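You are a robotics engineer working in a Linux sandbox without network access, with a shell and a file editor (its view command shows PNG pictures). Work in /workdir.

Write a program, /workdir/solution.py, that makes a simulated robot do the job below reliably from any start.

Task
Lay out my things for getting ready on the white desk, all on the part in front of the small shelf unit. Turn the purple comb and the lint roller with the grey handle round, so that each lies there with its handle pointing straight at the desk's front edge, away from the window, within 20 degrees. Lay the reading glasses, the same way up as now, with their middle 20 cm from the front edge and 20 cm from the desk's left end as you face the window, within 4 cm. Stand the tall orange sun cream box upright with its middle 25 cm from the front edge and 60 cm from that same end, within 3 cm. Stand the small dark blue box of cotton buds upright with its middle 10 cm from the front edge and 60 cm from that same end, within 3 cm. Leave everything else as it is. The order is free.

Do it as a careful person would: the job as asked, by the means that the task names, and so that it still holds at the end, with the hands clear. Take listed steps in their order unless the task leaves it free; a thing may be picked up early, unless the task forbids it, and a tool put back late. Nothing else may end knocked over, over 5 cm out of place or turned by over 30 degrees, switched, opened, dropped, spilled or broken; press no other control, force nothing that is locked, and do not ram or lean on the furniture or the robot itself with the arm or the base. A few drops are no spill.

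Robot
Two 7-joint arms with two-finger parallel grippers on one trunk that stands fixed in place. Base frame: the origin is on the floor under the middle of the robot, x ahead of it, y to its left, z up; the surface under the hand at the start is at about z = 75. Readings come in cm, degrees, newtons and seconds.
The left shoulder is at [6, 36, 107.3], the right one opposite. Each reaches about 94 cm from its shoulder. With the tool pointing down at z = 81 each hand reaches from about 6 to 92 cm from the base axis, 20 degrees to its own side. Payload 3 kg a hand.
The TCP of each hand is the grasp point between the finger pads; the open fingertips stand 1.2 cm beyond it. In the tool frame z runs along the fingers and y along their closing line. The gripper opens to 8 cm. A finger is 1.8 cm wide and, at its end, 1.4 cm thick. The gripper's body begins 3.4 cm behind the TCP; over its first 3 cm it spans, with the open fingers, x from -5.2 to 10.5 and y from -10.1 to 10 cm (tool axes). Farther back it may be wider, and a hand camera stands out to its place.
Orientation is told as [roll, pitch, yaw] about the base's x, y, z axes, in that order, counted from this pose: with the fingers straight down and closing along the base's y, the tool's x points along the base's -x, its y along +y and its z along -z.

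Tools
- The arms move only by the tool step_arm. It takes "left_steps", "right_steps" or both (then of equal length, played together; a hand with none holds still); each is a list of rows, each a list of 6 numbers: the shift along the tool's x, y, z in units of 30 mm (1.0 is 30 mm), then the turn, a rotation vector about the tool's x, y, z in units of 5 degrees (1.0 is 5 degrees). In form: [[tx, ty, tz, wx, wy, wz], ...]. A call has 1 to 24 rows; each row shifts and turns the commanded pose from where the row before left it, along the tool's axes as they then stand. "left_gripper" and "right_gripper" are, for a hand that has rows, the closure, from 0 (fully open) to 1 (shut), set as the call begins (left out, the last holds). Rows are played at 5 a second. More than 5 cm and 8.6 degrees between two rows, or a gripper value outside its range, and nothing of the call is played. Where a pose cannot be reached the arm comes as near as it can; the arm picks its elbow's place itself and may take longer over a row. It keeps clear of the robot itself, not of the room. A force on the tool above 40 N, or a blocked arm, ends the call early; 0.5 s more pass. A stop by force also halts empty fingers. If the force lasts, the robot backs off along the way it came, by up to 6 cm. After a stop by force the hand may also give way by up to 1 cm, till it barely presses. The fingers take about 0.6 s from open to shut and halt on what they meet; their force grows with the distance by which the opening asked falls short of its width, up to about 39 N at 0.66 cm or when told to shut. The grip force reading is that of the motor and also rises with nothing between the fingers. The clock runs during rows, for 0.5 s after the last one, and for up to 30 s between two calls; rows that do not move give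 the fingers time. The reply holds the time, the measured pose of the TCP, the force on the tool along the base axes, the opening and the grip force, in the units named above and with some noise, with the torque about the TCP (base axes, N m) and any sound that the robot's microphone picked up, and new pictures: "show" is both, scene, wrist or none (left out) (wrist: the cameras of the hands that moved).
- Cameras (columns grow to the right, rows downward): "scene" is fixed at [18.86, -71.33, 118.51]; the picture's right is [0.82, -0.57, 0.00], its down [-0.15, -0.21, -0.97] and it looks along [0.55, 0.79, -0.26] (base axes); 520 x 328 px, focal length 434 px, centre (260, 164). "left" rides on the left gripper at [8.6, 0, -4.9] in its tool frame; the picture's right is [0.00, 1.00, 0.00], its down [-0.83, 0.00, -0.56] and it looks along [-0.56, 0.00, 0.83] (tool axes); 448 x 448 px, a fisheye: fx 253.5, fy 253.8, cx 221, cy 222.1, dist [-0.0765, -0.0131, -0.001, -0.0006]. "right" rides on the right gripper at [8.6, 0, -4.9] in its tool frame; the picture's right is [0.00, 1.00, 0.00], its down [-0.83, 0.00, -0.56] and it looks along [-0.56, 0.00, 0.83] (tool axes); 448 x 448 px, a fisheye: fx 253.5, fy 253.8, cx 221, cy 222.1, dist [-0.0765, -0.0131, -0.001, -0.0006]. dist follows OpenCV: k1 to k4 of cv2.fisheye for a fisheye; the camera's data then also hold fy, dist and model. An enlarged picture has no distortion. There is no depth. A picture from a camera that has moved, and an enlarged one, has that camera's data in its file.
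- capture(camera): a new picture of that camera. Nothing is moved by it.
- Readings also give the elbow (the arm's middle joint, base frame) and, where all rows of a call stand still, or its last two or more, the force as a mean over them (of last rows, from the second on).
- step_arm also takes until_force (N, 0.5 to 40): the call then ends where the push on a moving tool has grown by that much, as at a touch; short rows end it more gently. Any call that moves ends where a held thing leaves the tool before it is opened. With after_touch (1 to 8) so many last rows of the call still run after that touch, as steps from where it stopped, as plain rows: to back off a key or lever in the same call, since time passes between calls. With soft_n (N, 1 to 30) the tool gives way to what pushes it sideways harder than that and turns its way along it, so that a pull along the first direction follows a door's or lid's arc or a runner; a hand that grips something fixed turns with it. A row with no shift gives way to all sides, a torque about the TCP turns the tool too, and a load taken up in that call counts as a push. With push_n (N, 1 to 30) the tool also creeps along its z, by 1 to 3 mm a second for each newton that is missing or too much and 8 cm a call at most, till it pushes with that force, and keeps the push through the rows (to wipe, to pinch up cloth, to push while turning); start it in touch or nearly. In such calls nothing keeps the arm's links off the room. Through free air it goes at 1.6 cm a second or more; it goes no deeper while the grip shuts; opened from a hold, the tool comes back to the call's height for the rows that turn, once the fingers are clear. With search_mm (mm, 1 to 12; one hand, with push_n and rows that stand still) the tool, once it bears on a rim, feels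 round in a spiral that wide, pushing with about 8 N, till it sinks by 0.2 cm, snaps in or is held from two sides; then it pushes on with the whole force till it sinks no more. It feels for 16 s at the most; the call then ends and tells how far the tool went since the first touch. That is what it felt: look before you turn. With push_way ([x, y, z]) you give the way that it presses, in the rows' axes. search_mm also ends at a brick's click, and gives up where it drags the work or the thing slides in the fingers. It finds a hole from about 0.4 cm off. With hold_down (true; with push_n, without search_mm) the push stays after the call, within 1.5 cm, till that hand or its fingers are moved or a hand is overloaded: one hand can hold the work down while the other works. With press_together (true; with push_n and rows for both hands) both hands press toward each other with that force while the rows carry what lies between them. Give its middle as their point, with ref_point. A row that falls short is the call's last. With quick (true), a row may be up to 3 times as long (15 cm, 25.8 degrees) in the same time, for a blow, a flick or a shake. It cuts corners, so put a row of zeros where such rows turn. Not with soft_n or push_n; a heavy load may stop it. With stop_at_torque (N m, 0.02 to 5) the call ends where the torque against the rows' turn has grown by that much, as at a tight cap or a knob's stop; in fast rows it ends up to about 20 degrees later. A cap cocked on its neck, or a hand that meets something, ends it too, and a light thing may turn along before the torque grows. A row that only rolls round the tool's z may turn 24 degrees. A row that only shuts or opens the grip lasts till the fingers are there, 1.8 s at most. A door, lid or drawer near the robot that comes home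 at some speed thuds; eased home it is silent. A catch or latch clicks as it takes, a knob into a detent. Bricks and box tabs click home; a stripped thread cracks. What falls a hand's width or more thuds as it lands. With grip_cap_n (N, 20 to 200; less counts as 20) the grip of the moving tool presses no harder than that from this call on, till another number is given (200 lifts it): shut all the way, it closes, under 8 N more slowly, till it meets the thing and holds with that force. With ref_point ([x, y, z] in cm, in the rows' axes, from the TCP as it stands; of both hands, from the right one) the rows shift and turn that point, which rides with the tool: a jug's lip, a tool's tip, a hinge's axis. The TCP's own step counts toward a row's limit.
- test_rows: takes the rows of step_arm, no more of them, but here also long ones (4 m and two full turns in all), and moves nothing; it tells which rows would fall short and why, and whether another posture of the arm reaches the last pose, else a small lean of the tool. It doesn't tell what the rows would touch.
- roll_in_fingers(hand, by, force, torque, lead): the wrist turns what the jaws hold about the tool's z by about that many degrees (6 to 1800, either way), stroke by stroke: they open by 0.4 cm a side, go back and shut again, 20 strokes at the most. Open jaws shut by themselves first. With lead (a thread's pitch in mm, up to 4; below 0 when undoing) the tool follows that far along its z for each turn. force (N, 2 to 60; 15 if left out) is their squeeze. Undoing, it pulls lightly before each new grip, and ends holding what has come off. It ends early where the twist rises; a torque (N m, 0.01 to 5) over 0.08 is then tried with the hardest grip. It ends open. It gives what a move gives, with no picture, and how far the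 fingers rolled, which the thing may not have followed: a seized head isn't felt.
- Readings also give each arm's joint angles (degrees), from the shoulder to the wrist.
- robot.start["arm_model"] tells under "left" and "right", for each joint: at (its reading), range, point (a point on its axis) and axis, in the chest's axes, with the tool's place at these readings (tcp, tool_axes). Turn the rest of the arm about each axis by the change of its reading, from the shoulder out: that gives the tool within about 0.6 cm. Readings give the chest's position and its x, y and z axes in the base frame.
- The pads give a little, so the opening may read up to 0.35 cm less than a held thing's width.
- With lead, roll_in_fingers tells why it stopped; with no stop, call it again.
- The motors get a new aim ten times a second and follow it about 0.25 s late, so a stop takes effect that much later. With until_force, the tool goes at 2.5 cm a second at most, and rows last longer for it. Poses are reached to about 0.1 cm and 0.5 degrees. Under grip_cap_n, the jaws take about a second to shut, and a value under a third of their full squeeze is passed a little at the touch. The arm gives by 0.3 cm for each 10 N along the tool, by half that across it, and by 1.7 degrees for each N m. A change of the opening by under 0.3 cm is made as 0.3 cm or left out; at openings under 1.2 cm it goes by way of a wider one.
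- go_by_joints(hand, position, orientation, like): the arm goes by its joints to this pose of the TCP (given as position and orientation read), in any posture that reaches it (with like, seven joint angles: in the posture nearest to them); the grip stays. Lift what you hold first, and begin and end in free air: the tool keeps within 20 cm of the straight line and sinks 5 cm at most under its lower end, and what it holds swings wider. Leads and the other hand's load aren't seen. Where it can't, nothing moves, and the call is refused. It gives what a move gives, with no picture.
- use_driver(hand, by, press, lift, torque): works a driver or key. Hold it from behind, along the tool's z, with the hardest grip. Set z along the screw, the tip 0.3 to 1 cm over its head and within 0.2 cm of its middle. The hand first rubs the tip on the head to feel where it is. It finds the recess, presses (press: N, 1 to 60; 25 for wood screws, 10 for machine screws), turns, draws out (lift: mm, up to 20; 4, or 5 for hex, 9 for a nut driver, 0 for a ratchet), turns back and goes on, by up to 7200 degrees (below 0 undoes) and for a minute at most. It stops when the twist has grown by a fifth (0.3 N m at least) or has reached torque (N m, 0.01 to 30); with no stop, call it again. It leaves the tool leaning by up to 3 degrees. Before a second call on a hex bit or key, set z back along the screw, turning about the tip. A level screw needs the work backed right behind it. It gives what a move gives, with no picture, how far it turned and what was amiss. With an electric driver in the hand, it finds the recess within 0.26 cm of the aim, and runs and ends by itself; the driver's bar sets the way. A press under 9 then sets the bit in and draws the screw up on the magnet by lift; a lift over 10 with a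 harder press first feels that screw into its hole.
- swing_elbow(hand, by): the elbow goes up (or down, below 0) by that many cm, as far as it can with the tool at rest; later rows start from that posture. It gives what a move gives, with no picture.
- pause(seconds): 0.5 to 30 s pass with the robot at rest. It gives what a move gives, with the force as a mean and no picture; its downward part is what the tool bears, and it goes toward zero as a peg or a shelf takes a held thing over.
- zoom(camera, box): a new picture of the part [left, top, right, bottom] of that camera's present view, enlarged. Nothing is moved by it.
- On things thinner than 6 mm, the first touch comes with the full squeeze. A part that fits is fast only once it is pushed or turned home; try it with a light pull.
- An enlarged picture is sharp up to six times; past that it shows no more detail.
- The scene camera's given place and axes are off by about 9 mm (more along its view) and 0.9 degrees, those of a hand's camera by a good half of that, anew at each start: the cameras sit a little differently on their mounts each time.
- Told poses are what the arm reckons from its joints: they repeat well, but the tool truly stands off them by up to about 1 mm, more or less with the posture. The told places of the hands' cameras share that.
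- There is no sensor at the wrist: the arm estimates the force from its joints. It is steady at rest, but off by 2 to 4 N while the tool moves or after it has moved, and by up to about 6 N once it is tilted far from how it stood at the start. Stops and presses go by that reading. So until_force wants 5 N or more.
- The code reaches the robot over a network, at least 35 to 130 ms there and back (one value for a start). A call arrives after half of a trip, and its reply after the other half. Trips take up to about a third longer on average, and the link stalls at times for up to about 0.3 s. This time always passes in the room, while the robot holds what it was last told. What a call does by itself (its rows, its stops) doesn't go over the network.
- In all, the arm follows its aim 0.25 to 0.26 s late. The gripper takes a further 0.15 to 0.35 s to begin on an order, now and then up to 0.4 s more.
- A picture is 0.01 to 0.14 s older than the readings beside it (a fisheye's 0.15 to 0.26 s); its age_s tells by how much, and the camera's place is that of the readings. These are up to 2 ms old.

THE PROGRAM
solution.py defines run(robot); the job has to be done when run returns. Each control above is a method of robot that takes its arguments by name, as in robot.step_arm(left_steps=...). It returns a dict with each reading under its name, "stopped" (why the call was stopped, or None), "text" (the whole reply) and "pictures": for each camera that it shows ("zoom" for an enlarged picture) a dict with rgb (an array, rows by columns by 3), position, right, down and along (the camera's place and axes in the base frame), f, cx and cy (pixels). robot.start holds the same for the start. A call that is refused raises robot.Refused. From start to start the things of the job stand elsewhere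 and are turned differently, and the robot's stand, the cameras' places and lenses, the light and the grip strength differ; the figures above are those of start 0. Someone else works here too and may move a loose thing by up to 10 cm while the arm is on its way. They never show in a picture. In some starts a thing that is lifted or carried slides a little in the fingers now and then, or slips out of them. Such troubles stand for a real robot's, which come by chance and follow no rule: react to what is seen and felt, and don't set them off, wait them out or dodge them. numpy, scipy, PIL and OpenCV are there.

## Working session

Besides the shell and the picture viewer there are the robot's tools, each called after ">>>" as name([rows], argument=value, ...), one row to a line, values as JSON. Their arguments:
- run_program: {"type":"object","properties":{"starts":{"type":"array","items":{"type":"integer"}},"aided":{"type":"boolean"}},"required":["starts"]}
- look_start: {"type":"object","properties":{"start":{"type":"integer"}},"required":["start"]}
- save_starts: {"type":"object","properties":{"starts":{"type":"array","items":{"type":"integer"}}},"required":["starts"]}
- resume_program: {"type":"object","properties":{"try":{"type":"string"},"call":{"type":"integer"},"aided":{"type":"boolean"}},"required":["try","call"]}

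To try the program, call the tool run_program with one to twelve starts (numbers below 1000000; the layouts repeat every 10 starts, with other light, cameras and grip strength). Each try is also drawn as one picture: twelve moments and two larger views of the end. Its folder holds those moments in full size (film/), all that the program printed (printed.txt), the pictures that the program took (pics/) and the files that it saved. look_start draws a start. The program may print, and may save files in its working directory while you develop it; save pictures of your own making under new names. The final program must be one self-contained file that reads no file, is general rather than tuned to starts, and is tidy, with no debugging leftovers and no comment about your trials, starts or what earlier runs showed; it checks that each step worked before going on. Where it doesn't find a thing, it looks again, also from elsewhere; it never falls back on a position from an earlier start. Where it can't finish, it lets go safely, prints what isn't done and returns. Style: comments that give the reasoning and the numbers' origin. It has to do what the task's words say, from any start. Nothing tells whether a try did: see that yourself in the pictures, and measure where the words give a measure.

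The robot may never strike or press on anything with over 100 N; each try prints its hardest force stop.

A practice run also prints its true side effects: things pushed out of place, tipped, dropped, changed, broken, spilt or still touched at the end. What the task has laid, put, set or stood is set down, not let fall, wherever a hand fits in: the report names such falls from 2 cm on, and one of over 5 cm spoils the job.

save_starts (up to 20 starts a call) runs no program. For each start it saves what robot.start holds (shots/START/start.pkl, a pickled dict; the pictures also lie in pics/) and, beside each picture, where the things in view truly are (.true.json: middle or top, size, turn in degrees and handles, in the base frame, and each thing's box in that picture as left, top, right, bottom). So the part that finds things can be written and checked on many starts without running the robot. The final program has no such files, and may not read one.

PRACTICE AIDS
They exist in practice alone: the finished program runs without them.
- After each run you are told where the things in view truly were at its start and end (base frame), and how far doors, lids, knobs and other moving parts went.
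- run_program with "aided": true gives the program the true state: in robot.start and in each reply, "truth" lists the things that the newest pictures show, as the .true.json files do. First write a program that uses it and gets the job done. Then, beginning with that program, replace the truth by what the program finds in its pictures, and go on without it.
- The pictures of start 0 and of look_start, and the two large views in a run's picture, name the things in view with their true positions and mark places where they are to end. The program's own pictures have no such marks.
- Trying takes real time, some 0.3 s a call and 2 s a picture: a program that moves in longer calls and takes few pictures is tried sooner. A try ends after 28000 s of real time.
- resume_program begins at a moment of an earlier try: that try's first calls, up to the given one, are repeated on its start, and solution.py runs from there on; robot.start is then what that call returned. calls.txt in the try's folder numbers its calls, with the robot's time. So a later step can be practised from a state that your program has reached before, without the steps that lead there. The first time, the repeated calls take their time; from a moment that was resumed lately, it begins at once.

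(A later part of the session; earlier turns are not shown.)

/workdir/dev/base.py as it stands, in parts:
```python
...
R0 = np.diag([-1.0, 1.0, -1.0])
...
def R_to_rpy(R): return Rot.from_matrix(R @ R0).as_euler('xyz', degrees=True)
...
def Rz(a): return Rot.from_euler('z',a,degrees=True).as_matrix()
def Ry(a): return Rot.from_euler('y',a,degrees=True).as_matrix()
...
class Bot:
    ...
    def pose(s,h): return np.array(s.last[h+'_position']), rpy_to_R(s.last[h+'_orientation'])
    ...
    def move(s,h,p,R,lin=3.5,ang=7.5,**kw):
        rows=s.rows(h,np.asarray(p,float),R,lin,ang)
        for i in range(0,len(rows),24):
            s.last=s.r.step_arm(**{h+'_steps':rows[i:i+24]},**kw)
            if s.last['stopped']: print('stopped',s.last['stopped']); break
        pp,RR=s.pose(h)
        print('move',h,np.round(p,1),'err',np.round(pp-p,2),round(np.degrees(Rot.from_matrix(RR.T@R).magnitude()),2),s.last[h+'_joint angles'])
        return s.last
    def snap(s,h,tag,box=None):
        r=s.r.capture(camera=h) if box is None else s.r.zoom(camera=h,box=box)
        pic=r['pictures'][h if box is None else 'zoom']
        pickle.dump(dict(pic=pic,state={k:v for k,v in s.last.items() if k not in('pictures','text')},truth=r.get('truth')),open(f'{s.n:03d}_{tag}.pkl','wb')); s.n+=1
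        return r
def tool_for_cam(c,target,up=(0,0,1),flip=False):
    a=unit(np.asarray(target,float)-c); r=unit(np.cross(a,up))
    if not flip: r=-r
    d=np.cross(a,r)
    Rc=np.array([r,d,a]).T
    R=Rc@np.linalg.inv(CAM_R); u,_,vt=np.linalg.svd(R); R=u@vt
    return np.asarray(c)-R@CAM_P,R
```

>>> run_program(starts=[3], aided=true)

```text
start 3: the program ran to its end; ended at 14 s after 23 calls; force stops 0; side effects: none; picture: runs/003_start3/film.png
truly, at the start (base frame, cm): purple comb middle [57.9, 9.0, 75.2], turned -85.0 degrees; window desk top top [63.5, 0.0, 75.0], turned -90.0 degrees; lint roller middle [57.3, -9.7, 77.6], turned 28.0 degrees; reading glasses middle [80.2, 10.3, 103.9], turned -60.0 degrees; orange sun cream box middle [86.2, -2.7, 97.5], turned -90.0 degrees; blue cotton bud box middle [83.1, -3.6, 94.3], turned -90.0 degrees; nail polish cap middle [83.7, -10.3, 96.6], turned -90.0 degrees; white deodorant cap middle [90.9, -13.7, 101.4], turned -90.0 degrees; orange pencil middle [85.2, 34.7, 99.5], turned -90.0 degrees; teal powder cap middle [91.1, -8.4, 103.3], turned -90.0 degrees; green game counter middle [81.2, 27.2, 95.0], turned -128.0 degrees; blue ballpoint pen middle [84.8, 31.6, 97.4], turned -90.0 degrees; black ballpoint pen middle [86.4, 30.3, 97.9], turned -90.0 degrees; black ballpoint pen middle [84.7, 33.0, 96.8], turned -90.0 degrees; purple game counter middle [81.7, 25.3, 94.3], turned -77.0 degrees; white compact middle [82.5, 7.7, 102.1], turned -83.0 degrees
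truly, at the end (base frame, cm): purple comb middle [57.9, 9.0, 75.2], turned -85.0 degrees; window desk top top [63.5, 0.0, 75.0], turned -90.0 degrees; lint roller middle [57.3, -9.7, 77.6], turned 28.0 degrees; reading glasses middle [80.2, 10.3, 103.9], turned -60.0 degrees; orange sun cream box middle [86.2, -2.7, 97.5], turned -90.0 degrees; blue cotton bud box middle [83.1, -3.6, 94.3], turned -90.0 degrees; white compact middle [82.5, 7.7, 102.1], turned -83.0 degrees; lotion cap middle [91.3, 0.7, 108.0], turned -90.0 degrees; blue cologne cap middle [91.6, -4.1, 104.7], turned -90.0 degrees; teal powder cap middle [91.1, -8.4, 103.3], turned -90.0 degrees; nail polish cap middle [83.7, -10.3, 96.6], turned -90.0 degrees; lip balm middle [81.6, 9.0, 96.7], turned -82.0 degrees; black hair clip middle [79.8, -4.8, 92.1], turned -94.0 degrees; white deodorant cap middle [90.9, -13.7, 101.4], turned -90.0 degrees; clear hair pin case middle [86.4, -9.2, 95.3], turned -90.0 degrees; brown hair clip middle [79.8, 0.0, 92.1], turned -87.0 degrees
truly, parts that move: black hair clip jaw turns from 0 (shut) to 55 (open) degrees: -0 at the start, -0 to -0 on the way, -0 at the end; brown hair clip jaw turns from 0 (shut) to 55 (open) degrees: -0 at the start, -0 to -0 on the way, -0 at the end; black hair clip jaw turns from 0 (shut) to 55 (open) degrees: -0 at the start, -0 to -0 on the way, -0 at the end; upper pink drawer slides from 0 (shut) to 90 (open) mm: 0 at the start, 0 to 0 on the way, 0 at the end; lower pink drawer slides from 0 (shut) to 90 (open) mm: 0 at the start, 0 to 0 on the way, 0 at the end; black hair clip jaw turns from 0 (shut) to 55 (open) degrees: -0 at the start, -0 to -0 on the way, -0 at the end
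'tilt': 0, 'foot_top_z': [95.0, 98.2]}, {'name': 'white deodorant cap', 'centre': [90.9, -13.7, 101.4], 'size': [4.5, 4.5, 4.5], 'yaw': -90.0, 'tilt': 0, 'foot_top_z': [99.1, 103.6]}, {'name': 'orange pencil', 'centre': [85.2, 34.7, 99.5], 'size': [0.8, 0.7, 18.2], 'yaw': -90.0, 'tilt': 6, 'foot_top_z': [90.4, 108.6]}, {'name': 'teal powder cap', 'centre': [91.1, -8.4, 103.3], 'size': [5.1, 3.8, 2.0], 'yaw': -90.0, 'tilt': 0, 'foot_top_z': [102.3, 104.3]}, {'name': 'green game counter', 'centre': [81.2, 27.2, 95.0], 'size': [2.2, 2.1, 0.7], 'yaw': -128.0, 'tilt': 96, 'foot_top_z': [93.5, 96.5]}, {'name': 'blue ballpoint pen', 'centre': [84.8, 31.6, 97.4], 'size': [0.9, 0.9, 14.0], 'yaw': -90.0, 'tilt': 6, 'foot_top_z': [90.4, 104.4]}, {'name': 'black ballpoint pen', 'centre': [86.4, 30.3, 97.9], 'size': [0.9, 0.9, 15.0], 'yaw': -90.0, 'tilt': 6, 'foot_top_z': [90.4, 105.4]}, {'name': 'black ballpoint pen', 'centre': [84.7, 33.0, 96.8], 'size': [0.9, 0.9, 12.8], 'yaw': -90.0, 'tilt': 6, 'foot_top_z': [90.4, 103.2]}, {'name': 'purple game counter', 'centre': [81.7, 25.3, 94.3], 'size': [2.2, 2.1, 0.7], 'yaw': -77.0, 'tilt': 27, 'foot_top_z': [93.3, 95.2]}, {'name': 'white compact', 'centre': [82.5, 7.7, 102.1], 'size': [7.8, 8.5, 0.7], 'yaw': -83.0, 'tilt': 0, 'foot_top_z': [101.8, 102.5]}]
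move right [ 45. -40. 122.] err [-0.06  0.   -0.12] 0.17 [0.7, -30.4, -5.1, 126.8, -2.4, 83.4, -3.5]
move left [ 66.7  -3.  111.8] err [-0.02 -0.06  0.06] 0.36 [23.7, 18.3, 13.5, 95.0, -28.8, 46.8, 52.1]
taken dict_keys(['stopped', 'text', 'taken', 'truth', 'pictures'])
1.48 times; it has an f, cx and cy of its own {'position': array([ 56.7 ,  -3.12, 111.97]), 'right': array([-3.2e-03,  1.0e+00, -3.0e-04]), 'down': array([0.4577, 0.0017, 0.8891]), 'along': array([ 0.8891,  0.0027, -0.4577]), 'f': 375.6, 'cx': 216.6, 'cy': 219.2, 'age_s': 0.193, 'rgb': (448, 448, 3)}
move left [ 70.   -3.  103.6] err [-0.03 -0.02 -0.09] 0.3 [34.2, 25.0, -2.5, 100.7, -70.6, 24.8, 91.0]
move left [ 67.9   7.4 109.3] err [ 0.01 -0.01  0.06] 0.38 [1.9, 9.9, 22.7, 117.9, -15.7, 16.1, 14.6]
move left [ 69.1 -11.9 107.6] err [0.04 0.07 0.03] 0.08 [41.4, 43.3, 6.2, 60.4, -45.0, 72.2, 89.8]
move left [ 75.6  -3.  117.4] err [-2.25 -3.15 -3.74] 17.0 [30.7, 54.7, 15.3, 28.1, -25.6, 89.6, 47.8]
move left [ 81.6   1.  120.8] err [-8.27 -6.95 -6.88] 33.8 [30.4, 54.4, 15.3, 28.4, -25.2, 89.5, 47.8]
move left [ 78.2  10.1 118.1] err [ -4.5  -14.24  -3.77] 34.77 [28.9, 54.7, 15.8, 26.6, -23.6, 91.9, 42.0]
```

```bash
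cd /workdir; ls runs/003_start3 runs/003_start3/pics | head -60; python3 -c "
import pickle, glob, cv2, numpy as np
fs=sorted(glob.glob('runs/003_start3/**/*_zoom.pkl',recursive=True))
ims=[cv2.resize(pickle.load(open(f,'rb'))['pic']['rgb'][::-1,::-1,::-1],None,fx=1.3,fy=1.3,interpolation=cv2.INTER_CUBIC) for f in fs[:6]]
cv2.imwrite('view/a.png',np.vstack([np.hstack(ims[:3]),np.hstack(ims[3:6])]))
"
```

```text
runs/003_start3:
000_full.pkl
001_zoom.pkl
002_full.pkl
003_zoom.pkl
004_full.pkl
005_zoom.pkl
006_full.pkl
007_zoom.pkl
008_full.pkl
009_zoom.pkl
010_full.pkl
011_zoom.pkl
012_full.pkl
013_zoom.pkl
014_scene.pkl
calls.txt
film
film.png
pics
printed.txt
solution.py

runs/003_start3/pics:
000_left.json
000_left.png
000_right.json
000_right.png
000_scene.json
000_scene.png
003_left.json
003_left.png
004_zoom.json
004_zoom.png
007_left.json
007_left.png
008_zoom.json
008_zoom.png
010_left.json
010_left.png
011_zoom.json
011_zoom.png
013_left.json
013_left.png
014_zoom.json
014_zoom.png
017_left.json
017_left.png
018_zoom.json
018_zoom.png
020_left.json
020_left.png
021_zoom.json
021_zoom.png
023_left.json
023_left.png
024_zoom.json
024_zoom.png
025_scene.json
025_scene.png
```

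View /workdir/view/a.png

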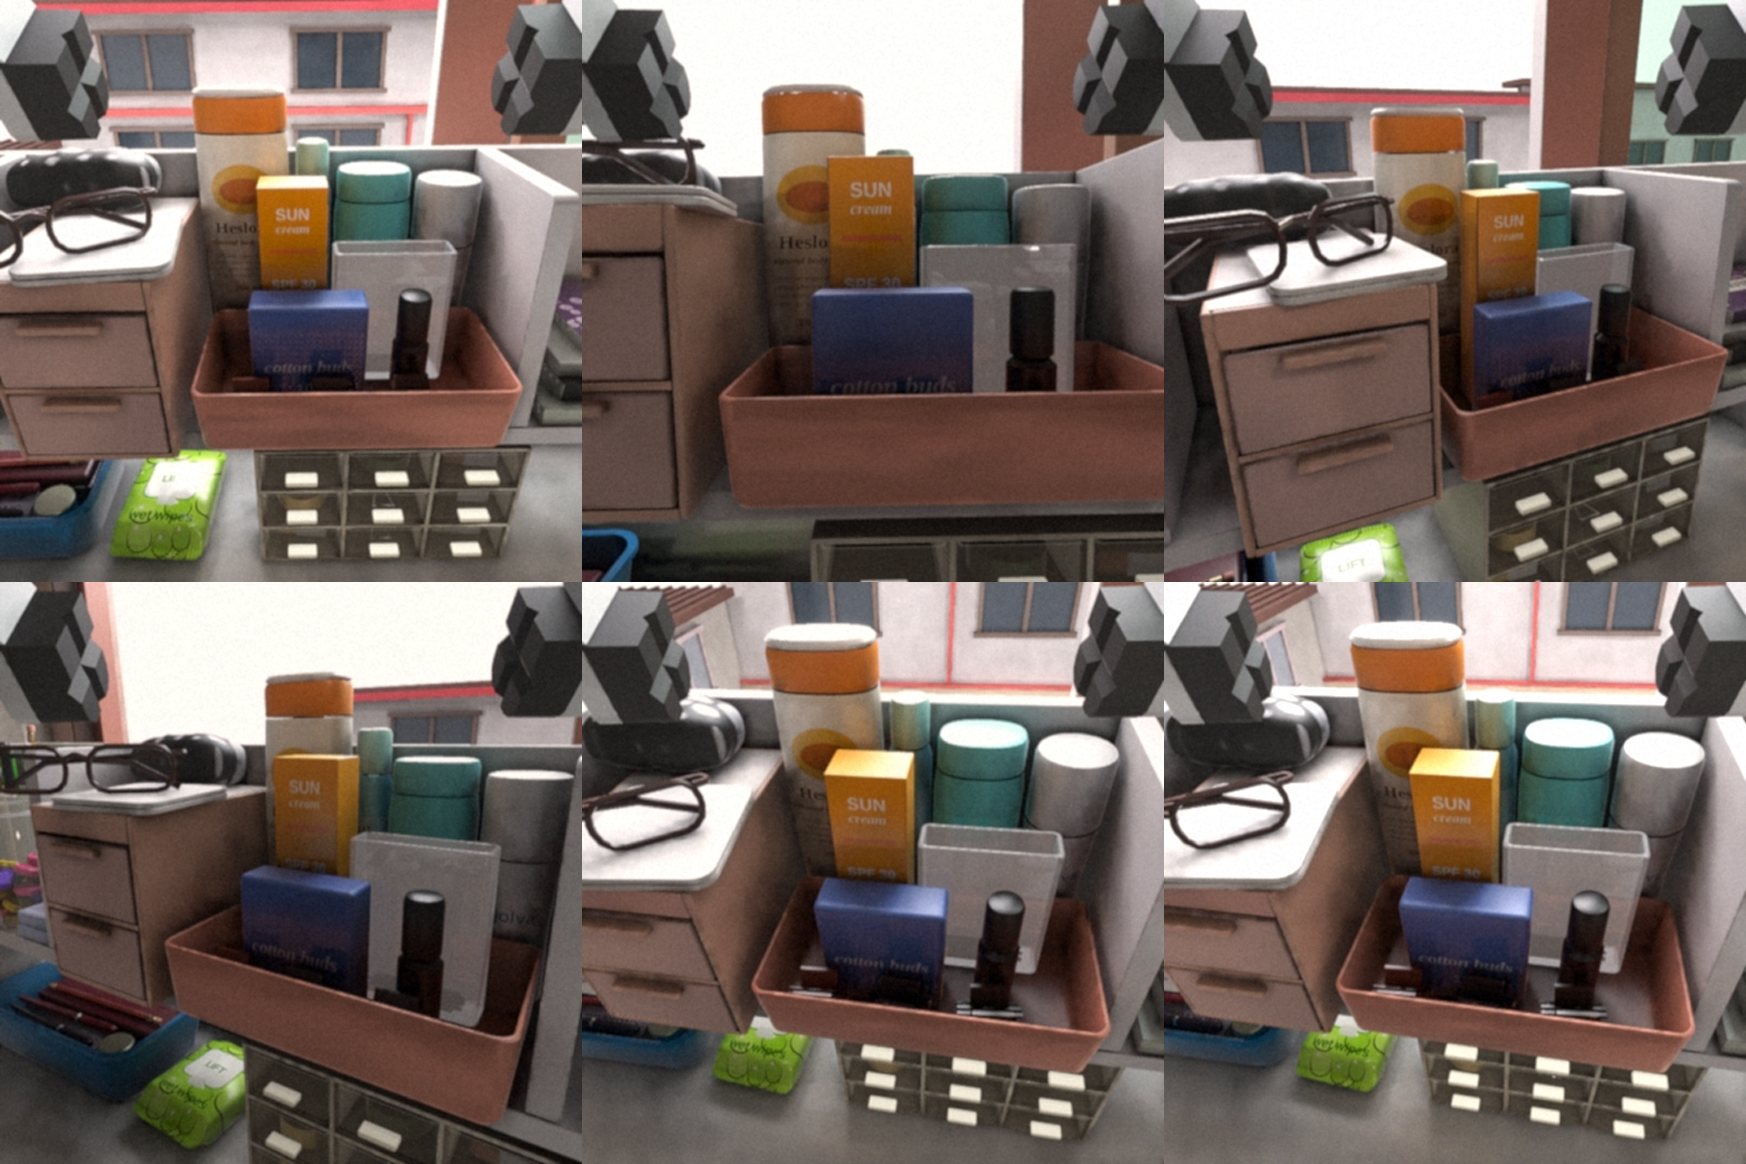

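```bash
cd /workdir; python3 -c "
import pickle, glob, cv2, numpy as np
fs=sorted(glob.glob('runs/003_start3/*.pkl'))
th={}
for f in fs:
    d=pickle.load(open(f,'rb'))
    tr=d['truth']
    for t in (tr if isinstance(tr,list) else tr.get('things',[])):
        c=t.get('centre',t.get('top'))
        th[(t['name'],tuple(c))]=t
for (n,c),t in sorted(th.items(),key=lambda x:-x[0][1][1]):
    print(n,'u %.1f v %.1f z %.1f'%(c[0]-46.8,39-c[1],c[2]),{k:v for k,v in t.items() if k in('size','yaw','tilt','foot_top_z','handles')})
for i in (1,3,5,7,9):
    d=pickle.load(open(fs[i],'rb'))
    im=cv2.resize(d['pic']['rgb'][::-1,::-1,::-1],None,fx=3,fy=3,interpolation=cv2.INTER_CUBIC)
    im=(255*(im/255.)**0.7).astype(np.uint8)
    cv2.imwrite(f'view/z{i}.png',im)
"
```

```text
spotted pouch u 43.8 v 27.3 z 103.8 {}
reading glasses u 33.4 v 28.7 z 103.9 {'size': [13.0, 2.3, 2.9], 'yaw': -60.0, 'tilt': 0, 'foot_top_z': [102.5, 105.4]}
purple comb u 11.1 v 30.0 z 75.2 {'size': [14.0, 2.4, 0.4], 'yaw': -85.0, 'tilt': 0, 'foot_top_z': [75.0, 75.4]}
upper pink drawer u 37.3 v 30.0 z 96.8 {'handles': [[77.7, 9.0, 99.4]]}
pink mini chest u 38.8 v 30.0 z 95.9 {'size': [9.4, 14.5, 11.8], 'yaw': -90.0, 'tilt': 0, 'foot_top_z': [90.0, 101.8]}
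lower pink drawer u 37.3 v 30.0 z 91.9 {'handles': [[77.7, 9.0, 94.5]]}
lip balm u 34.8 v 30.0 z 96.7 {'size': [6.6, 1.7, 1.7], 'yaw': -82.0, 'tilt': 9, 'foot_top_z': [95.7, 97.6]}
white compact u 35.7 v 31.3 z 102.1 {'size': [7.8, 8.5, 0.7], 'yaw': -83.0, 'tilt': 0, 'foot_top_z': [101.8, 102.5]}
lotion cap u 44.5 v 38.3 z 108.0 {'size': [6.2, 3.6, 2.2], 'yaw': -90.0, 'tilt': 0, 'foot_top_z': [106.9, 109.1]}
lotion bottle u 44.5 v 38.3 z 99.1 {'size': [6.4, 3.7, 18.1], 'yaw': -90.0, 'tilt': 0, 'foot_top_z': [90.0, 108.1]}
window desk top u 16.7 v 39.0 z 75.0 {'size': [74.0, 30.0], 'yaw': -90.0}
brown hair clip jaw u 34.2 v 39.0 z 91.7 {}
brown hair clip u 33.0 v 39.0 z 92.1 {'size': [3.6, 1.0, 3.4], 'yaw': -87.0, 'tilt': 0, 'foot_top_z': [90.4, 93.8]}
orange sun cream box u 39.4 v 41.7 z 97.5 {'size': [4.2, 2.8, 14.2], 'yaw': -90.0, 'tilt': 0, 'foot_top_z': [90.4, 104.6]}
blue cotton bud box u 36.3 v 42.6 z 94.3 {'size': [7.2, 2.6, 7.8], 'yaw': -90.0, 'tilt': 0, 'foot_top_z': [90.4, 98.2]}
blue cologne cap u 44.8 v 43.1 z 104.7 {'size': [2.3, 2.3, 2.8], 'yaw': -90.0, 'tilt': 0, 'foot_top_z': [103.3, 106.1]}
black hair clip u 33.0 v 43.8 z 92.1 {'size': [3.6, 1.0, 3.4], 'yaw': -94.0, 'tilt': 0, 'foot_top_z': [90.4, 93.8]}
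black hair clip jaw u 34.2 v 43.9 z 91.7 {}
pink tray u 36.6 v 45.3 z 92.3 {'size': [19.0, 10.0, 4.6], 'yaw': -90.0, 'tilt': 0, 'foot_top_z': [90.0, 94.6]}
teal powder cap u 44.3 v 47.4 z 103.3 {'size': [5.1, 3.8, 2.0], 'yaw': -90.0, 'tilt': 0, 'foot_top_z': [102.3, 104.3]}
clear hair pin case u 39.6 v 48.2 z 95.3 {'size': [7.8, 2.4, 9.8], 'yaw': -90.0, 'tilt': 0, 'foot_top_z': [90.4, 100.2]}
black hair pin u 38.9 v 48.5 z 91.2 {'size': [5.1, 0.3, 0.2], 'yaw': -90.0, 'tilt': 0, 'foot_top_z': [91.1, 91.3]}
lint roller u 10.5 v 48.7 z 77.6 {'size': [21.7, 5.1, 5.1], 'yaw': 28.0, 'tilt': 0, 'foot_top_z': [75.0, 80.1], 'handles': [[52.3, -12.4, 77.6]]}
black hair clip jaw u 34.4 v 48.9 z 91.7 {}
black hair clip u 33.2 v 49.1 z 92.1 {'size': [3.6, 1.0, 3.4], 'yaw': -84.0, 'tilt': 0, 'foot_top_z': [90.4, 93.8]}
nail polish cap u 36.9 v 49.3 z 96.6 {'size': [2.1, 2.1, 3.2], 'yaw': -90.0, 'tilt': 0, 'foot_top_z': [95.0, 98.2]}
dark nail polish u 36.9 v 49.3 z 93.2 {'size': [2.4, 2.4, 5.6], 'yaw': -90.0, 'tilt': 0, 'foot_top_z': [90.4, 96.0]}
white deodorant cap u 44.1 v 52.7 z 101.4 {'size': [4.5, 4.5, 4.5], 'yaw': -90.0, 'tilt': 0, 'foot_top_z': [99.1, 103.6]}
```

```bash
cd /workdir; cat >> dev/base.py <<'EOF'

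class Chain:
    def __init__(s,start,h):
        m=start['arm_model'][h]; C=np.array(start['chest axes']).T; c=np.array(start['chest position'])
        s.q0=np.radians(m['at']); s.lo,s.hi=np.radians(m['range']).T
        s.pt=np.array(m['point'])@C.T+c; ax=np.array(m['axis'])@C.T; s.ax=ax/np.linalg.norm(ax,axis=1,keepdims=True)
        s.tcp=C@np.array(m['tcp'])+c; s.R=Rot.from_matrix(C@np.array(m['tool_axes']).T).as_matrix()
        s.K=np.array([[[0,-a[2],a[1]],[a[2],0,-a[0]],[-a[1],a[0],0]] for a in s.ax]); s.K2=s.K@s.K
    def fk(s,q):
        q=np.atleast_2d(q); n=len(q); d=q-s.q0
        R=np.tile(np.eye(3),(n,1,1)); t=np.zeros((n,3)); pts=np.empty((n,7,3)); axs=np.empty((n,7,3))
        for i in range(7):
            pts[:,i]=R@s.pt[i]+t; axs[:,i]=R@s.ax[i]
            Ri=np.eye(3)+np.sin(d[:,i])[:,None,None]*s.K[i]+(1-np.cos(d[:,i]))[:,None,None]*s.K2[i]
            R=R@Ri; t=pts[:,i]-R@s.pt[i]
        return R@s.tcp+t,R@s.R,pts,axs
    def ik(s,p,R,q,it=60,margin=np.radians(3)):
        q=np.array(np.atleast_2d(q),float)
        for k in range(it):
            pp,RR,pts,axs=s.fk(q)
            e=np.hstack([p-pp,30*Rot.from_matrix(R@RR.transpose(0,2,1)).as_rotvec()])
            J=np.concatenate([np.cross(axs,pp[:,None]-pts),30*axs],2).transpose(0,2,1)
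            lam=0.3+0.5*np.linalg.norm(e,axis=1)**1*2
            dq=(J.transpose(0,2,1)@np.linalg.solve(J@J.transpose(0,2,1)+lam[:,None,None]*np.eye(6),e[...,None]))[...,0]
            dq*=np.minimum(1,0.35/(np.abs(dq).max(1,keepdims=True)+1e-9))
            q=np.clip(q+dq,s.lo+margin,s.hi-margin)
        pp,RR,pts,axs=s.fk(q)
        e=np.hstack([p-pp,30*Rot.from_matrix(R@RR.transpose(0,2,1)).as_rotvec()])
        return q,np.linalg.norm(e,axis=1)
def tool(azim,tilt,flip=False):
    R=Rz(azim)@Ry(-tilt)@R0
    return R@Rz(180) if flip else R
EOF
cat > dev/t1.py <<'EOF'
import sys; sys.path.insert(0,'dev')
from base import *
np.set_printoptions(precision=0,suppress=True,linewidth=200)
st=pickle.load(open('shots/0/start.pkl','rb'))
ch={h:Chain(st,h) for h in('left','right')}
rng=np.random.default_rng(0)
def show(h,p,R,tag):
    c=ch[h]; q0=rng.uniform(c.lo,c.hi,(400,7))
    q,e=c.ik(p,R,q0,80); q=q[e<0.05]
    q=q[np.abs(q[:,0])<np.radians(110)]
    m=np.minimum(q-c.lo,c.hi-q).min(1)
    print(tag,h,len(q))
    seen=[]
    for i in np.argsort(-m):
        if any(np.abs(q[i]-x).max()<0.9 for x in seen): continue
        seen.append(q[i]); _,_,pts,_=c.fk(q[i])
        print('     ',np.degrees(q[i]),'m %.0f'%np.degrees(m[i]),'elbow',pts[0,3],'wrist',pts[0,4])
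        if len(seen)>=4: break
for x0,y0 in [(51.8,44),(51.8,34)]:
    W=lambda u,v,z:np.array([x0+u,y0-v,z])
    for h in ch:
        for fl in (True,False):
            show(h,W(35.3,42.6,96.7),tool(-7,90,fl),f'blue {x0,y0} flip{fl}')
            show(h,W(9,60,81.3),tool(-20 if h=='left' else 10,90,fl),f'  place flip{fl}')
EOF
python3 dev/t1.py
```

```text
blue (51.8, 44) flipTrue left 76
      [  51.   66.  -45.   63. -133.   23.   -2.] m 31 elbow [ 30.  15. 115.] wrist [ 67.   4. 105.]
      [  18.   55.   10.   69. -153.   40.  -30.] m 11 elbow [ 35.  25. 119.] wrist [ 67.   8. 104.]
  place flipTrue left 63
      [  81.   63.  -37.   94. -130.   49.    2.] m 34 elbow [ 16.   6. 116.] wrist [41. -9. 90.]
      [ -89.  -72.  130.   93. -123.   40.    9.] m 27 elbow [ 12.   4. 112.] wrist [ 41. -10.  90.]
      [  35.   55.   16.   99. -154.   70.  -23.] m 10 elbow [ 30.  17. 119.] wrist [43. -6. 89.]
blue (51.8, 44) flipFalse left 40
      [  54.   68.  -51.   62. -131.   21. -179.] m 30 elbow [ 30.  15. 114.] wrist [ 67.   4. 106.]
      [  24.   55.    2.   68. -150.   38. -206.] m 3 elbow [ 34.  23. 119.] wrist [ 67.   8. 105.]
  place flipFalse left 53
      [  85.   66.  -41.   94. -127.   46. -175.] m 33 elbow [ 14.   5. 114.] wrist [ 41. -10.  90.]
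      [ -93.  -67.  137.   94. -126.   44. -174.] m 27 elbow [ 14.   5. 114.] wrist [ 41. -10.  90.]
      [  39.   54.   12.   99. -153.   69. -201.] m 8 elbow [ 29.  16. 119.] wrist [42. -6. 90.]
blue (51.8, 44) flipTrue right 75
      [  29.   60.    0.   61. -125.   47.  -45.] m 39 elbow [ 33. -21. 116.] wrist [ 66.  -2. 103.]
      [ 55.  73. -53.  58. -86.  25. -38.] m 26 elbow [ 30. -14. 112.] wrist [ 66.  -1. 104.]
      [   1.   73.   52.   65. -159.   62.  -63.] m 5 elbow [ 38. -29. 112.] wrist [ 66.  -4. 101.]
      [ 64.  95. -88.  64. -29.   8. -58.] m 4 elbow [ 27. -11. 105.] wrist [ 66.  -3. 101.]
  place flipTrue right 80
      [  95.   73.  -55.  131. -138.   55.   42.] m 26 elbow [ 10.  -4. 112.] wrist [ 39. -14.  88.]
      [ -89.  -68.  127.  131. -140.   59.   38.] m 24 elbow [ 12.  -5. 115.] wrist [ 39. -14.  88.]
      [-56.  85.  56. 134. 151.  74. -61.] m 13 elbow [ 30. -59. 106.] wrist [ 42. -27.  86.]
      [  43.   39.  -15.  136. -159.   81.    6.] m 5 elbow [ 27. -20. 127.] wrist [ 40. -19.  90.]
blue (51.8, 44) flipFalse right 23
      [  -0.   74.   54.   65. -161.   63.  116.] m 3 elbow [ 38. -29. 111.] wrist [ 66.  -4. 101.]
  place flipFalse right 81
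      [ -85.  -73.  125.  131. -138.   55. -138.] m 26 elbow [ 10.  -4. 112.] wrist [ 39. -14.  88.]
      [  93.   71.  -54.  131. -139.   56. -139.] m 25 elbow [ 11.  -4. 113.] wrist [ 39. -14.  88.]
      [-61.  92.  58. 134. 147.  70. 112.] m 7 elbow [ 27. -60. 102.] wrist [ 42. -28.  85.]
      [  40.   39.  -13.  136. -160.   81. -175.] m 4 elbow [ 27. -21. 127.] wrist [ 40. -19.  90.]
blue (51.8, 34) flipTrue left 76
      [  28.   70.    5.   44. -135.   34.  -45.] m 29 elbow [ 34.  20. 111.] wrist [ 67.   0. 103.]
      [ 47.  78. -48.  39. -94.  18. -36.] m 21 elbow [ 32.  17. 108.] wrist [ 67.  -1. 104.]
      [ 55.  95. -91.  45. -38.   4. -48.] m 4 elbow [ 31.  15. 105.] wrist [ 67.   0. 103.]
  place flipTrue left 113
      [  64.   66.  -13.   74. -130.   53.  -21.] m 33 elbow [ 22.   8. 113.] wrist [ 42. -16.  90.]
      [ -99.  -75.  140.   72. -112.   39.  -12.] m 24 elbow [ 16.   5. 110.] wrist [ 42. -17.  90.]
      [ 92.  90. -65.  70. -90.  24.  -8.] m 9 elbow [ 12.   4. 104.] wrist [ 42. -18.  90.]
blue (51.8, 34) flipFalse left 0
  place flipFalse left 67
      [ -94.  -80.  130.   71. -104.   33. -190.] m 19 elbow [ 14.   4. 108.] wrist [ 42. -17.  90.]
      [  86.   79.  -49.   71. -105.   34. -190.] m 19 elbow [ 15.   4. 108.] wrist [ 42. -17.  90.]
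blue (51.8, 34) flipTrue right 60
      [  45.   57.  -34.   74. -122.   34.  -21.] m 42 elbow [ 31. -18. 119.] wrist [ 66.  -9. 105.]
      [   9.   52.   19.   79. -145.   53.  -40.] m 19 elbow [ 35. -29. 121.] wrist [ 66. -12. 103.]
      [ 64.  89. -87.  70. -83.   3.  -9.] m 10 elbow [ 27. -11. 107.] wrist [ 66.  -7. 105.]
  place flipTrue right 89
      [-69.  78.  55. 137. 144.  65. -54.] m 20 elbow [ 24. -63. 109.] wrist [ 42. -37.  86.]
      [ -90.  -79.  125.  137. -143.   64.   55.] m 20 elbow [ 13.  -4. 109.] wrist [ 39. -23.  86.]
      [  92.   82.  -56.  137. -142.   62.   57.] m 17 elbow [ 12.  -4. 107.] wrist [ 39. -22.  86.]
      [ 107.  -84. -124.  137.  142.   61.  -59.] m 15 elbow [ 22. -64. 106.] wrist [ 42. -37.  86.]
blue (51.8, 34) flipFalse right 19
      [  62.   78.  -71.   71.  -99.   13. -189.] m 20 elbow [ 28. -12. 112.] wrist [ 66.  -7. 105.]
      [  36.   53.  -19.   76. -129.   40. -206.] m 3 elbow [ 32. -21. 120.] wrist [ 66. -10. 105.]
  place flipFalse right 75
      [  87.   74.  -54.  138. -145.   67. -129.] m 19 elbow [ 14.  -5. 111.] wrist [ 39. -23.  87.]
      [ -88.  -82.  124.  137. -142.   62. -123.] m 17 elbow [ 12.  -4. 107.] wrist [ 39. -22.  86.]
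      [ 100.  -96. -122.  135.  139.   53.  112.] m 3 elbow [ 18. -65. 100.] wrist [ 42. -38.  85.]
      [-80.  96.  58. 135. 139.  53. 112.] m 3 elbow [ 18. -65. 100.] wrist [ 42. -38.  85.]
```

```bash
cd /workdir; cat dev/base.py > solution.py; cat >> solution.py <<'EOF'
def run(robot):
    b=Bot(robot)
    ch={h:Chain(robot.start,h) for h in('left','right')}
    a=45; U=Rz(a)@[1,0,0]; V=Rz(a)@[0,-1,0]; O=np.array([52,52,0])-16.7*U-39*V
    def W(u,v,z): return O+u*U+v*V+[0,0,z]
    def goj(h,p,R,seed=None):
        c=ch[h]; q0=np.radians(b.last[h+'_joint angles'] if seed is None else seed)
        q,e=c.ik(p,R,q0,100); q=np.degrees(q[0])
        try:
            b.last=robot.go_by_joints(hand=h,position=[float(x) for x in p],orientation=[float(x) for x in R_to_rpy(R)],like=[float(x) for x in q])
        except robot.Refused as ex: print('refused',ex); return
        pp,RR=b.pose(h)
        print('goj',np.round(q,1),e,'->',b.last[h+'_joint angles'],np.round(pp-p,2),b.last['time_s'],b.last['stopped'])
    # look at the left hand from the right camera
    goj('left',np.array([45,20,112.]),tool(0,0))
    print(b.last['text'])
    p,R=tool_for_cam(np.array([45,-22,120.]),np.array([45,20,120.]))
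    goj('right',p,R)
    b.snap('right','hand_side',[134,134,314,314])
    goj('left',np.array([45,20,112.]),tool(-90,0))
    b.snap('right','hand_front',[134,134,314,314])
    goj('right',np.array([40,-30,122.]),tool(0,0))
    h='left'
    goj(h,W(15,30,120),tool(45,0))
    b.snap(h,'desk')
    b.snap(h,'deskz',[84,44,364,324])
    for p,R in [(W(33,29,116),tool(45,0)),(W(36,29,113),tool(45,-25)),(W(30,29,112),tool(75,10)),(W(30,25,110),tool(-15,35,True))]:
        goj(h,p,R)
        b.snap(h,'full')
        b.snap(h,'gl',[104,84,344,324])
    goj(h,W(20,42,112),tool(40,60,True),[30,60,0,61,-125,47,-45])
    b.snap(h,'full')
    goj(h,W(22,42,100),tool(40,90,True))
    b.snap(h,'full')
    for k in range(3):
        b.move(h,W(22+3*k,42,97),tool(40,90,True))
    b.snap(h,'full')
    b.snap(h,'bl',[84,134,364,414])
    b.move(h,W(22,42,102),tool(40,90,True))
    b.move(h,W(10,55,102),tool(40,90,True))
    b.move(h,W(10,60,90),tool(40,90,True))
    b.snap(h,'full')
    b.snap('scene','scene')
EOF
```

```text
(no output)
```

>>> run_program(starts=[1])

```text
start 1: the program ran to its end; ended at 39 s after 35 calls; force stops 0; side effects: none; picture: runs/004_start1/film.png
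truly, at the start (base frame, cm): purple comb middle [45.8, 54.4, 75.2], turned -96.0 degrees; window desk top top [52.0, 52.0, 75.0], turned -45.0 degrees; lint roller middle [55.2, 46.7, 77.6], turned -135.0 degrees; reading glasses middle [56.5, 71.1, 103.9], turned -15.0 degrees; orange sun cream box middle [70.0, 66.1, 97.5], turned -45.0 degrees; blue cotton bud box middle [68.4, 63.3, 94.3], turned -45.0 degrees
truly, at the end (base frame, cm): purple comb middle [45.8, 54.4, 75.2], turned -96.0 degrees; window desk top top [52.0, 52.0, 75.0], turned -45.0 degrees; lint roller middle [55.2, 46.7, 77.6], turned -135.0 degrees; reading glasses middle [56.5, 71.1, 103.9], turned -15.0 degrees; orange sun cream box middle [70.0, 66.1, 97.5], turned -45.0 degrees; blue cotton bud box middle [68.4, 63.3, 94.3], turned -45.0 degrees; black hair clip middle [70.7, 56.5, 92.1], turned -39.0 degrees; black hair clip jaw middle [71.5, 57.4, 91.7], turned to -0.0 degrees (shut 0.0, open 55.0); black hair clip middle [66.9, 60.1, 92.1], turned -49.0 degrees; pink eraser middle [77.9, 55.7, 84.2], turned -49.0 degrees; dark nail polish middle [73.5, 59.0, 93.2], turned -45.0 degrees; black hair clip jaw middle [67.8, 60.9, 91.7], turned to -0.0 degrees (shut 0.0, open 55.0); nail polish cap middle [73.5, 59.0, 96.6], turned -45.0 degrees; green eraser middle [77.9, 55.7, 80.3], turned -48.0 degrees; pink tray middle [70.5, 61.6, 92.3], turned -45.0 degrees; green tape roll middle [73.5, 60.2, 84.3], turned -45.0 degrees
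truly, parts that move: upper pink drawer slides from 0 (shut) to 90 (open) mm: 0 at the start, 0 to 0 on the way, 0 at the end; brown hair clip jaw turns from 0 (shut) to 55 (open) degrees: -0 at the start, -0 to -0 on the way, -0 at the end; lower pink drawer slides from 0 (shut) to 90 (open) mm: 0 at the start, 0 to 0 on the way, 0 at the end; black hair clip jaw turns from 0 (shut) to 55 (open) degrees: -0 at the start, -0 to -0 on the way, -0 at the end; black hair clip jaw turns from 0 (shut) to 55 (open) degrees: -0 at the start, -0 to -0 on the way, -0 at the end
right_grip_force: 0.0
right_joint angles: [36.1, -0.2, 4.7, 101.4, 0.0, 78.7, 40.9]
right_elbow: [12.2, -30.72, 138.9]
chest position: [0.01, 0.01, 107.29]
chest axes: [[1.0, -0.0001, 0.0], [0.0001, 1.0, 0.0], [0.0, 0.0, 1.0]]
goj [ 61.1 -40.1 -37.1 137.7  33.   52.9 -79.5] [2.91117334e-14] -> [60.8, -39.9, -36.8, 137.7, 33.1, 52.9, -79.6] [ 0.02 -0.03 -0.01] 5.3 None
goj [ 24.6 -24.   -2.  136.1  -0.9  67.9 -66.9] [4.14764339e-14] -> [24.5, -24.1, -1.9, 136.2, -1.0, 67.7, -66.8] [-0.01  0.    0.  ] 8.3 None
goj [  9.2 -38.4   0.6 132.4   0.4  86.    9.6] [1.61358613e-14] -> [9.1, -38.4, 0.6, 132.5, 0.3, 85.9, 9.7] [-0.01 -0.05  0.  ] 11.4 None
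goj [-17.3 -22.4  -9.6 122.6  -3.7  79.5  19.5] [4.12113263e-14] -> [-15.9, -22.5, -10.8, 122.7, -4.1, 79.4, 19.8] [-0.01  0.06 -0.01] 14.3 None
goj [-17.9   9.4 -18.1  93.8   3.   77.2   8.6] [3.5735648e-14] -> [-18.8, 9.4, -17.2, 93.7, 3.0, 77.3, 8.8] [-0.01  0.    0.06] 16.3 None
goj [-27.5  40.7 -17.1  48.6  13.3 116.8   5.3] [3.51107578e-14] -> [-28.2, 40.2, -15.4, 49.3, 12.3, 116.3, 5.8] [ 0.   -0.04  0.03] 18.7 None
goj [-1.030e+01  1.000e-01 -2.170e+01  1.131e+02 -7.800e+00  5.970e+01
  4.640e+01] [6.0378446e-14] -> [-10.3, 0.0, -21.8, 113.3, -7.8, 59.5, 46.4] [-0.   -0.03  0.01] 21.6 None
goj [-16.   -4.3 -27.4 125.2  39.6  46.2  96.4] [3.22828698e-14] -> [-16.2, -4.2, -27.3, 125.1, 40.0, 46.4, 96.3] [-0.04  0.05  0.05] 23.9 None
goj [   3.2  -19.   -21.2  142.5 -101.1   23.8  -72. ] [4.10633969e-14] -> [4.0, -19.0, -21.7, 142.5, -101.4, 24.2, -71.7] [ 0.07 -0.04  0.06] 29.0 None
solution.py:108: UserWarning: Gimbal lock detected. Setting third angle to zero since it is not possible to uniquely determine all angles.
  goj(h,W(22,42,100),tool(40,90,True))
goj [   9.9    2.8  -19.7  149.1 -146.5   65.4  -14.3] [4.27231382e-14] -> [6.6, 2.8, -16.5, 149.3, -146.7, 65.8, -14.4] [-0.02 -0.04  0.03] 31.3 None
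move left [57.9 53.6 97. ] err [-0.02 -0.02 -0.05] 0.3 [6.8, 8.0, -15.9, 148.7, -146.6, 68.7, -10.5]
move left [60.  55.7 97. ] err [-0.07  0.04  0.01] 0.64 [5.3, 11.2, -17.0, 143.8, -148.0, 66.1, -10.8]
move left [62.1 57.9 97. ] err [ 0.11 -0.02  0.  ] 0.2 [3.8, 14.7, -17.8, 138.7, -150.4, 64.1, -9.2]
move left [ 57.9  53.6 102. ] err [-0.03  0.06  0.04] 0.2 [6.2, -0.7, -16.7, 149.3, -146.6, 63.0, -16.6]
move left [ 58.6  35.9 102. ] err [-0.16 -0.03  0.02] 0.3 [19.2, 1.2, -2.3, 148.1, -119.1, 73.7, -26.2]
move left [62.1 32.4 90. ] err [ 0.01  0.05 -0.05] 0.2 [24.1, 26.2, -3.0, 135.1, -116.9, 80.3, -16.0]
```

```bash
cd /workdir; cat > dev/mosaic.py <<'EOF'
import sys,pickle,glob,cv2,numpy as np
def mosaic(ims,cols,out,size=560):
    ims=[cv2.resize(i,None,fx=size/max(i.shape[:2]),fy=size/max(i.shape[:2]),interpolation=cv2.INTER_CUBIC) for i in ims]
    H=max(i.shape[0] for i in ims); W=max(i.shape[1] for i in ims)
    ims=[np.pad(i,((0,H-i.shape[0]),(0,W-i.shape[1]),(0,0))) for i in ims]
    while len(ims)%cols: ims.append(ims[0]*0)
    cv2.imwrite(out,np.vstack([np.hstack(ims[i:i+cols]) for i in range(0,len(ims),cols)]))
def load(f):
    if f.endswith('.png'): return cv2.imread(f)
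    p=pickle.load(open(f,'rb')); p=p.get('pic',p); im=p['rgb'][:,:,::-1]
    return im[::-1,::-1] if p['down'][2]>0 else im
if __name__=='__main__':
    mosaic([load(f) for f in sys.argv[3:]],int(sys.argv[1]),'view/a.png',int(sys.argv[2]))
EOF
cd /workdir; ls runs/004_start1/*.pkl | xargs -n1 basename | tr '\n' ' '; R=runs/004_start1; python3 dev/mosaic.py 3 560 $R/000* $R/001* $R/003* $R/005* $R/007* $R/009* $R/011* $R/012* $R/015*
```

```text
000_hand_side.pkl 001_hand_front.pkl 002_desk.pkl 003_deskz.pkl 004_full.pkl 005_gl.pkl 006_full.pkl 007_gl.pkl 008_full.pkl 009_gl.pkl 010_full.pkl 011_gl.pkl 012_full.pkl 013_full.pkl 014_full.pkl 015_bl.pkl 016_full.pkl 017_scene.pkl 
```

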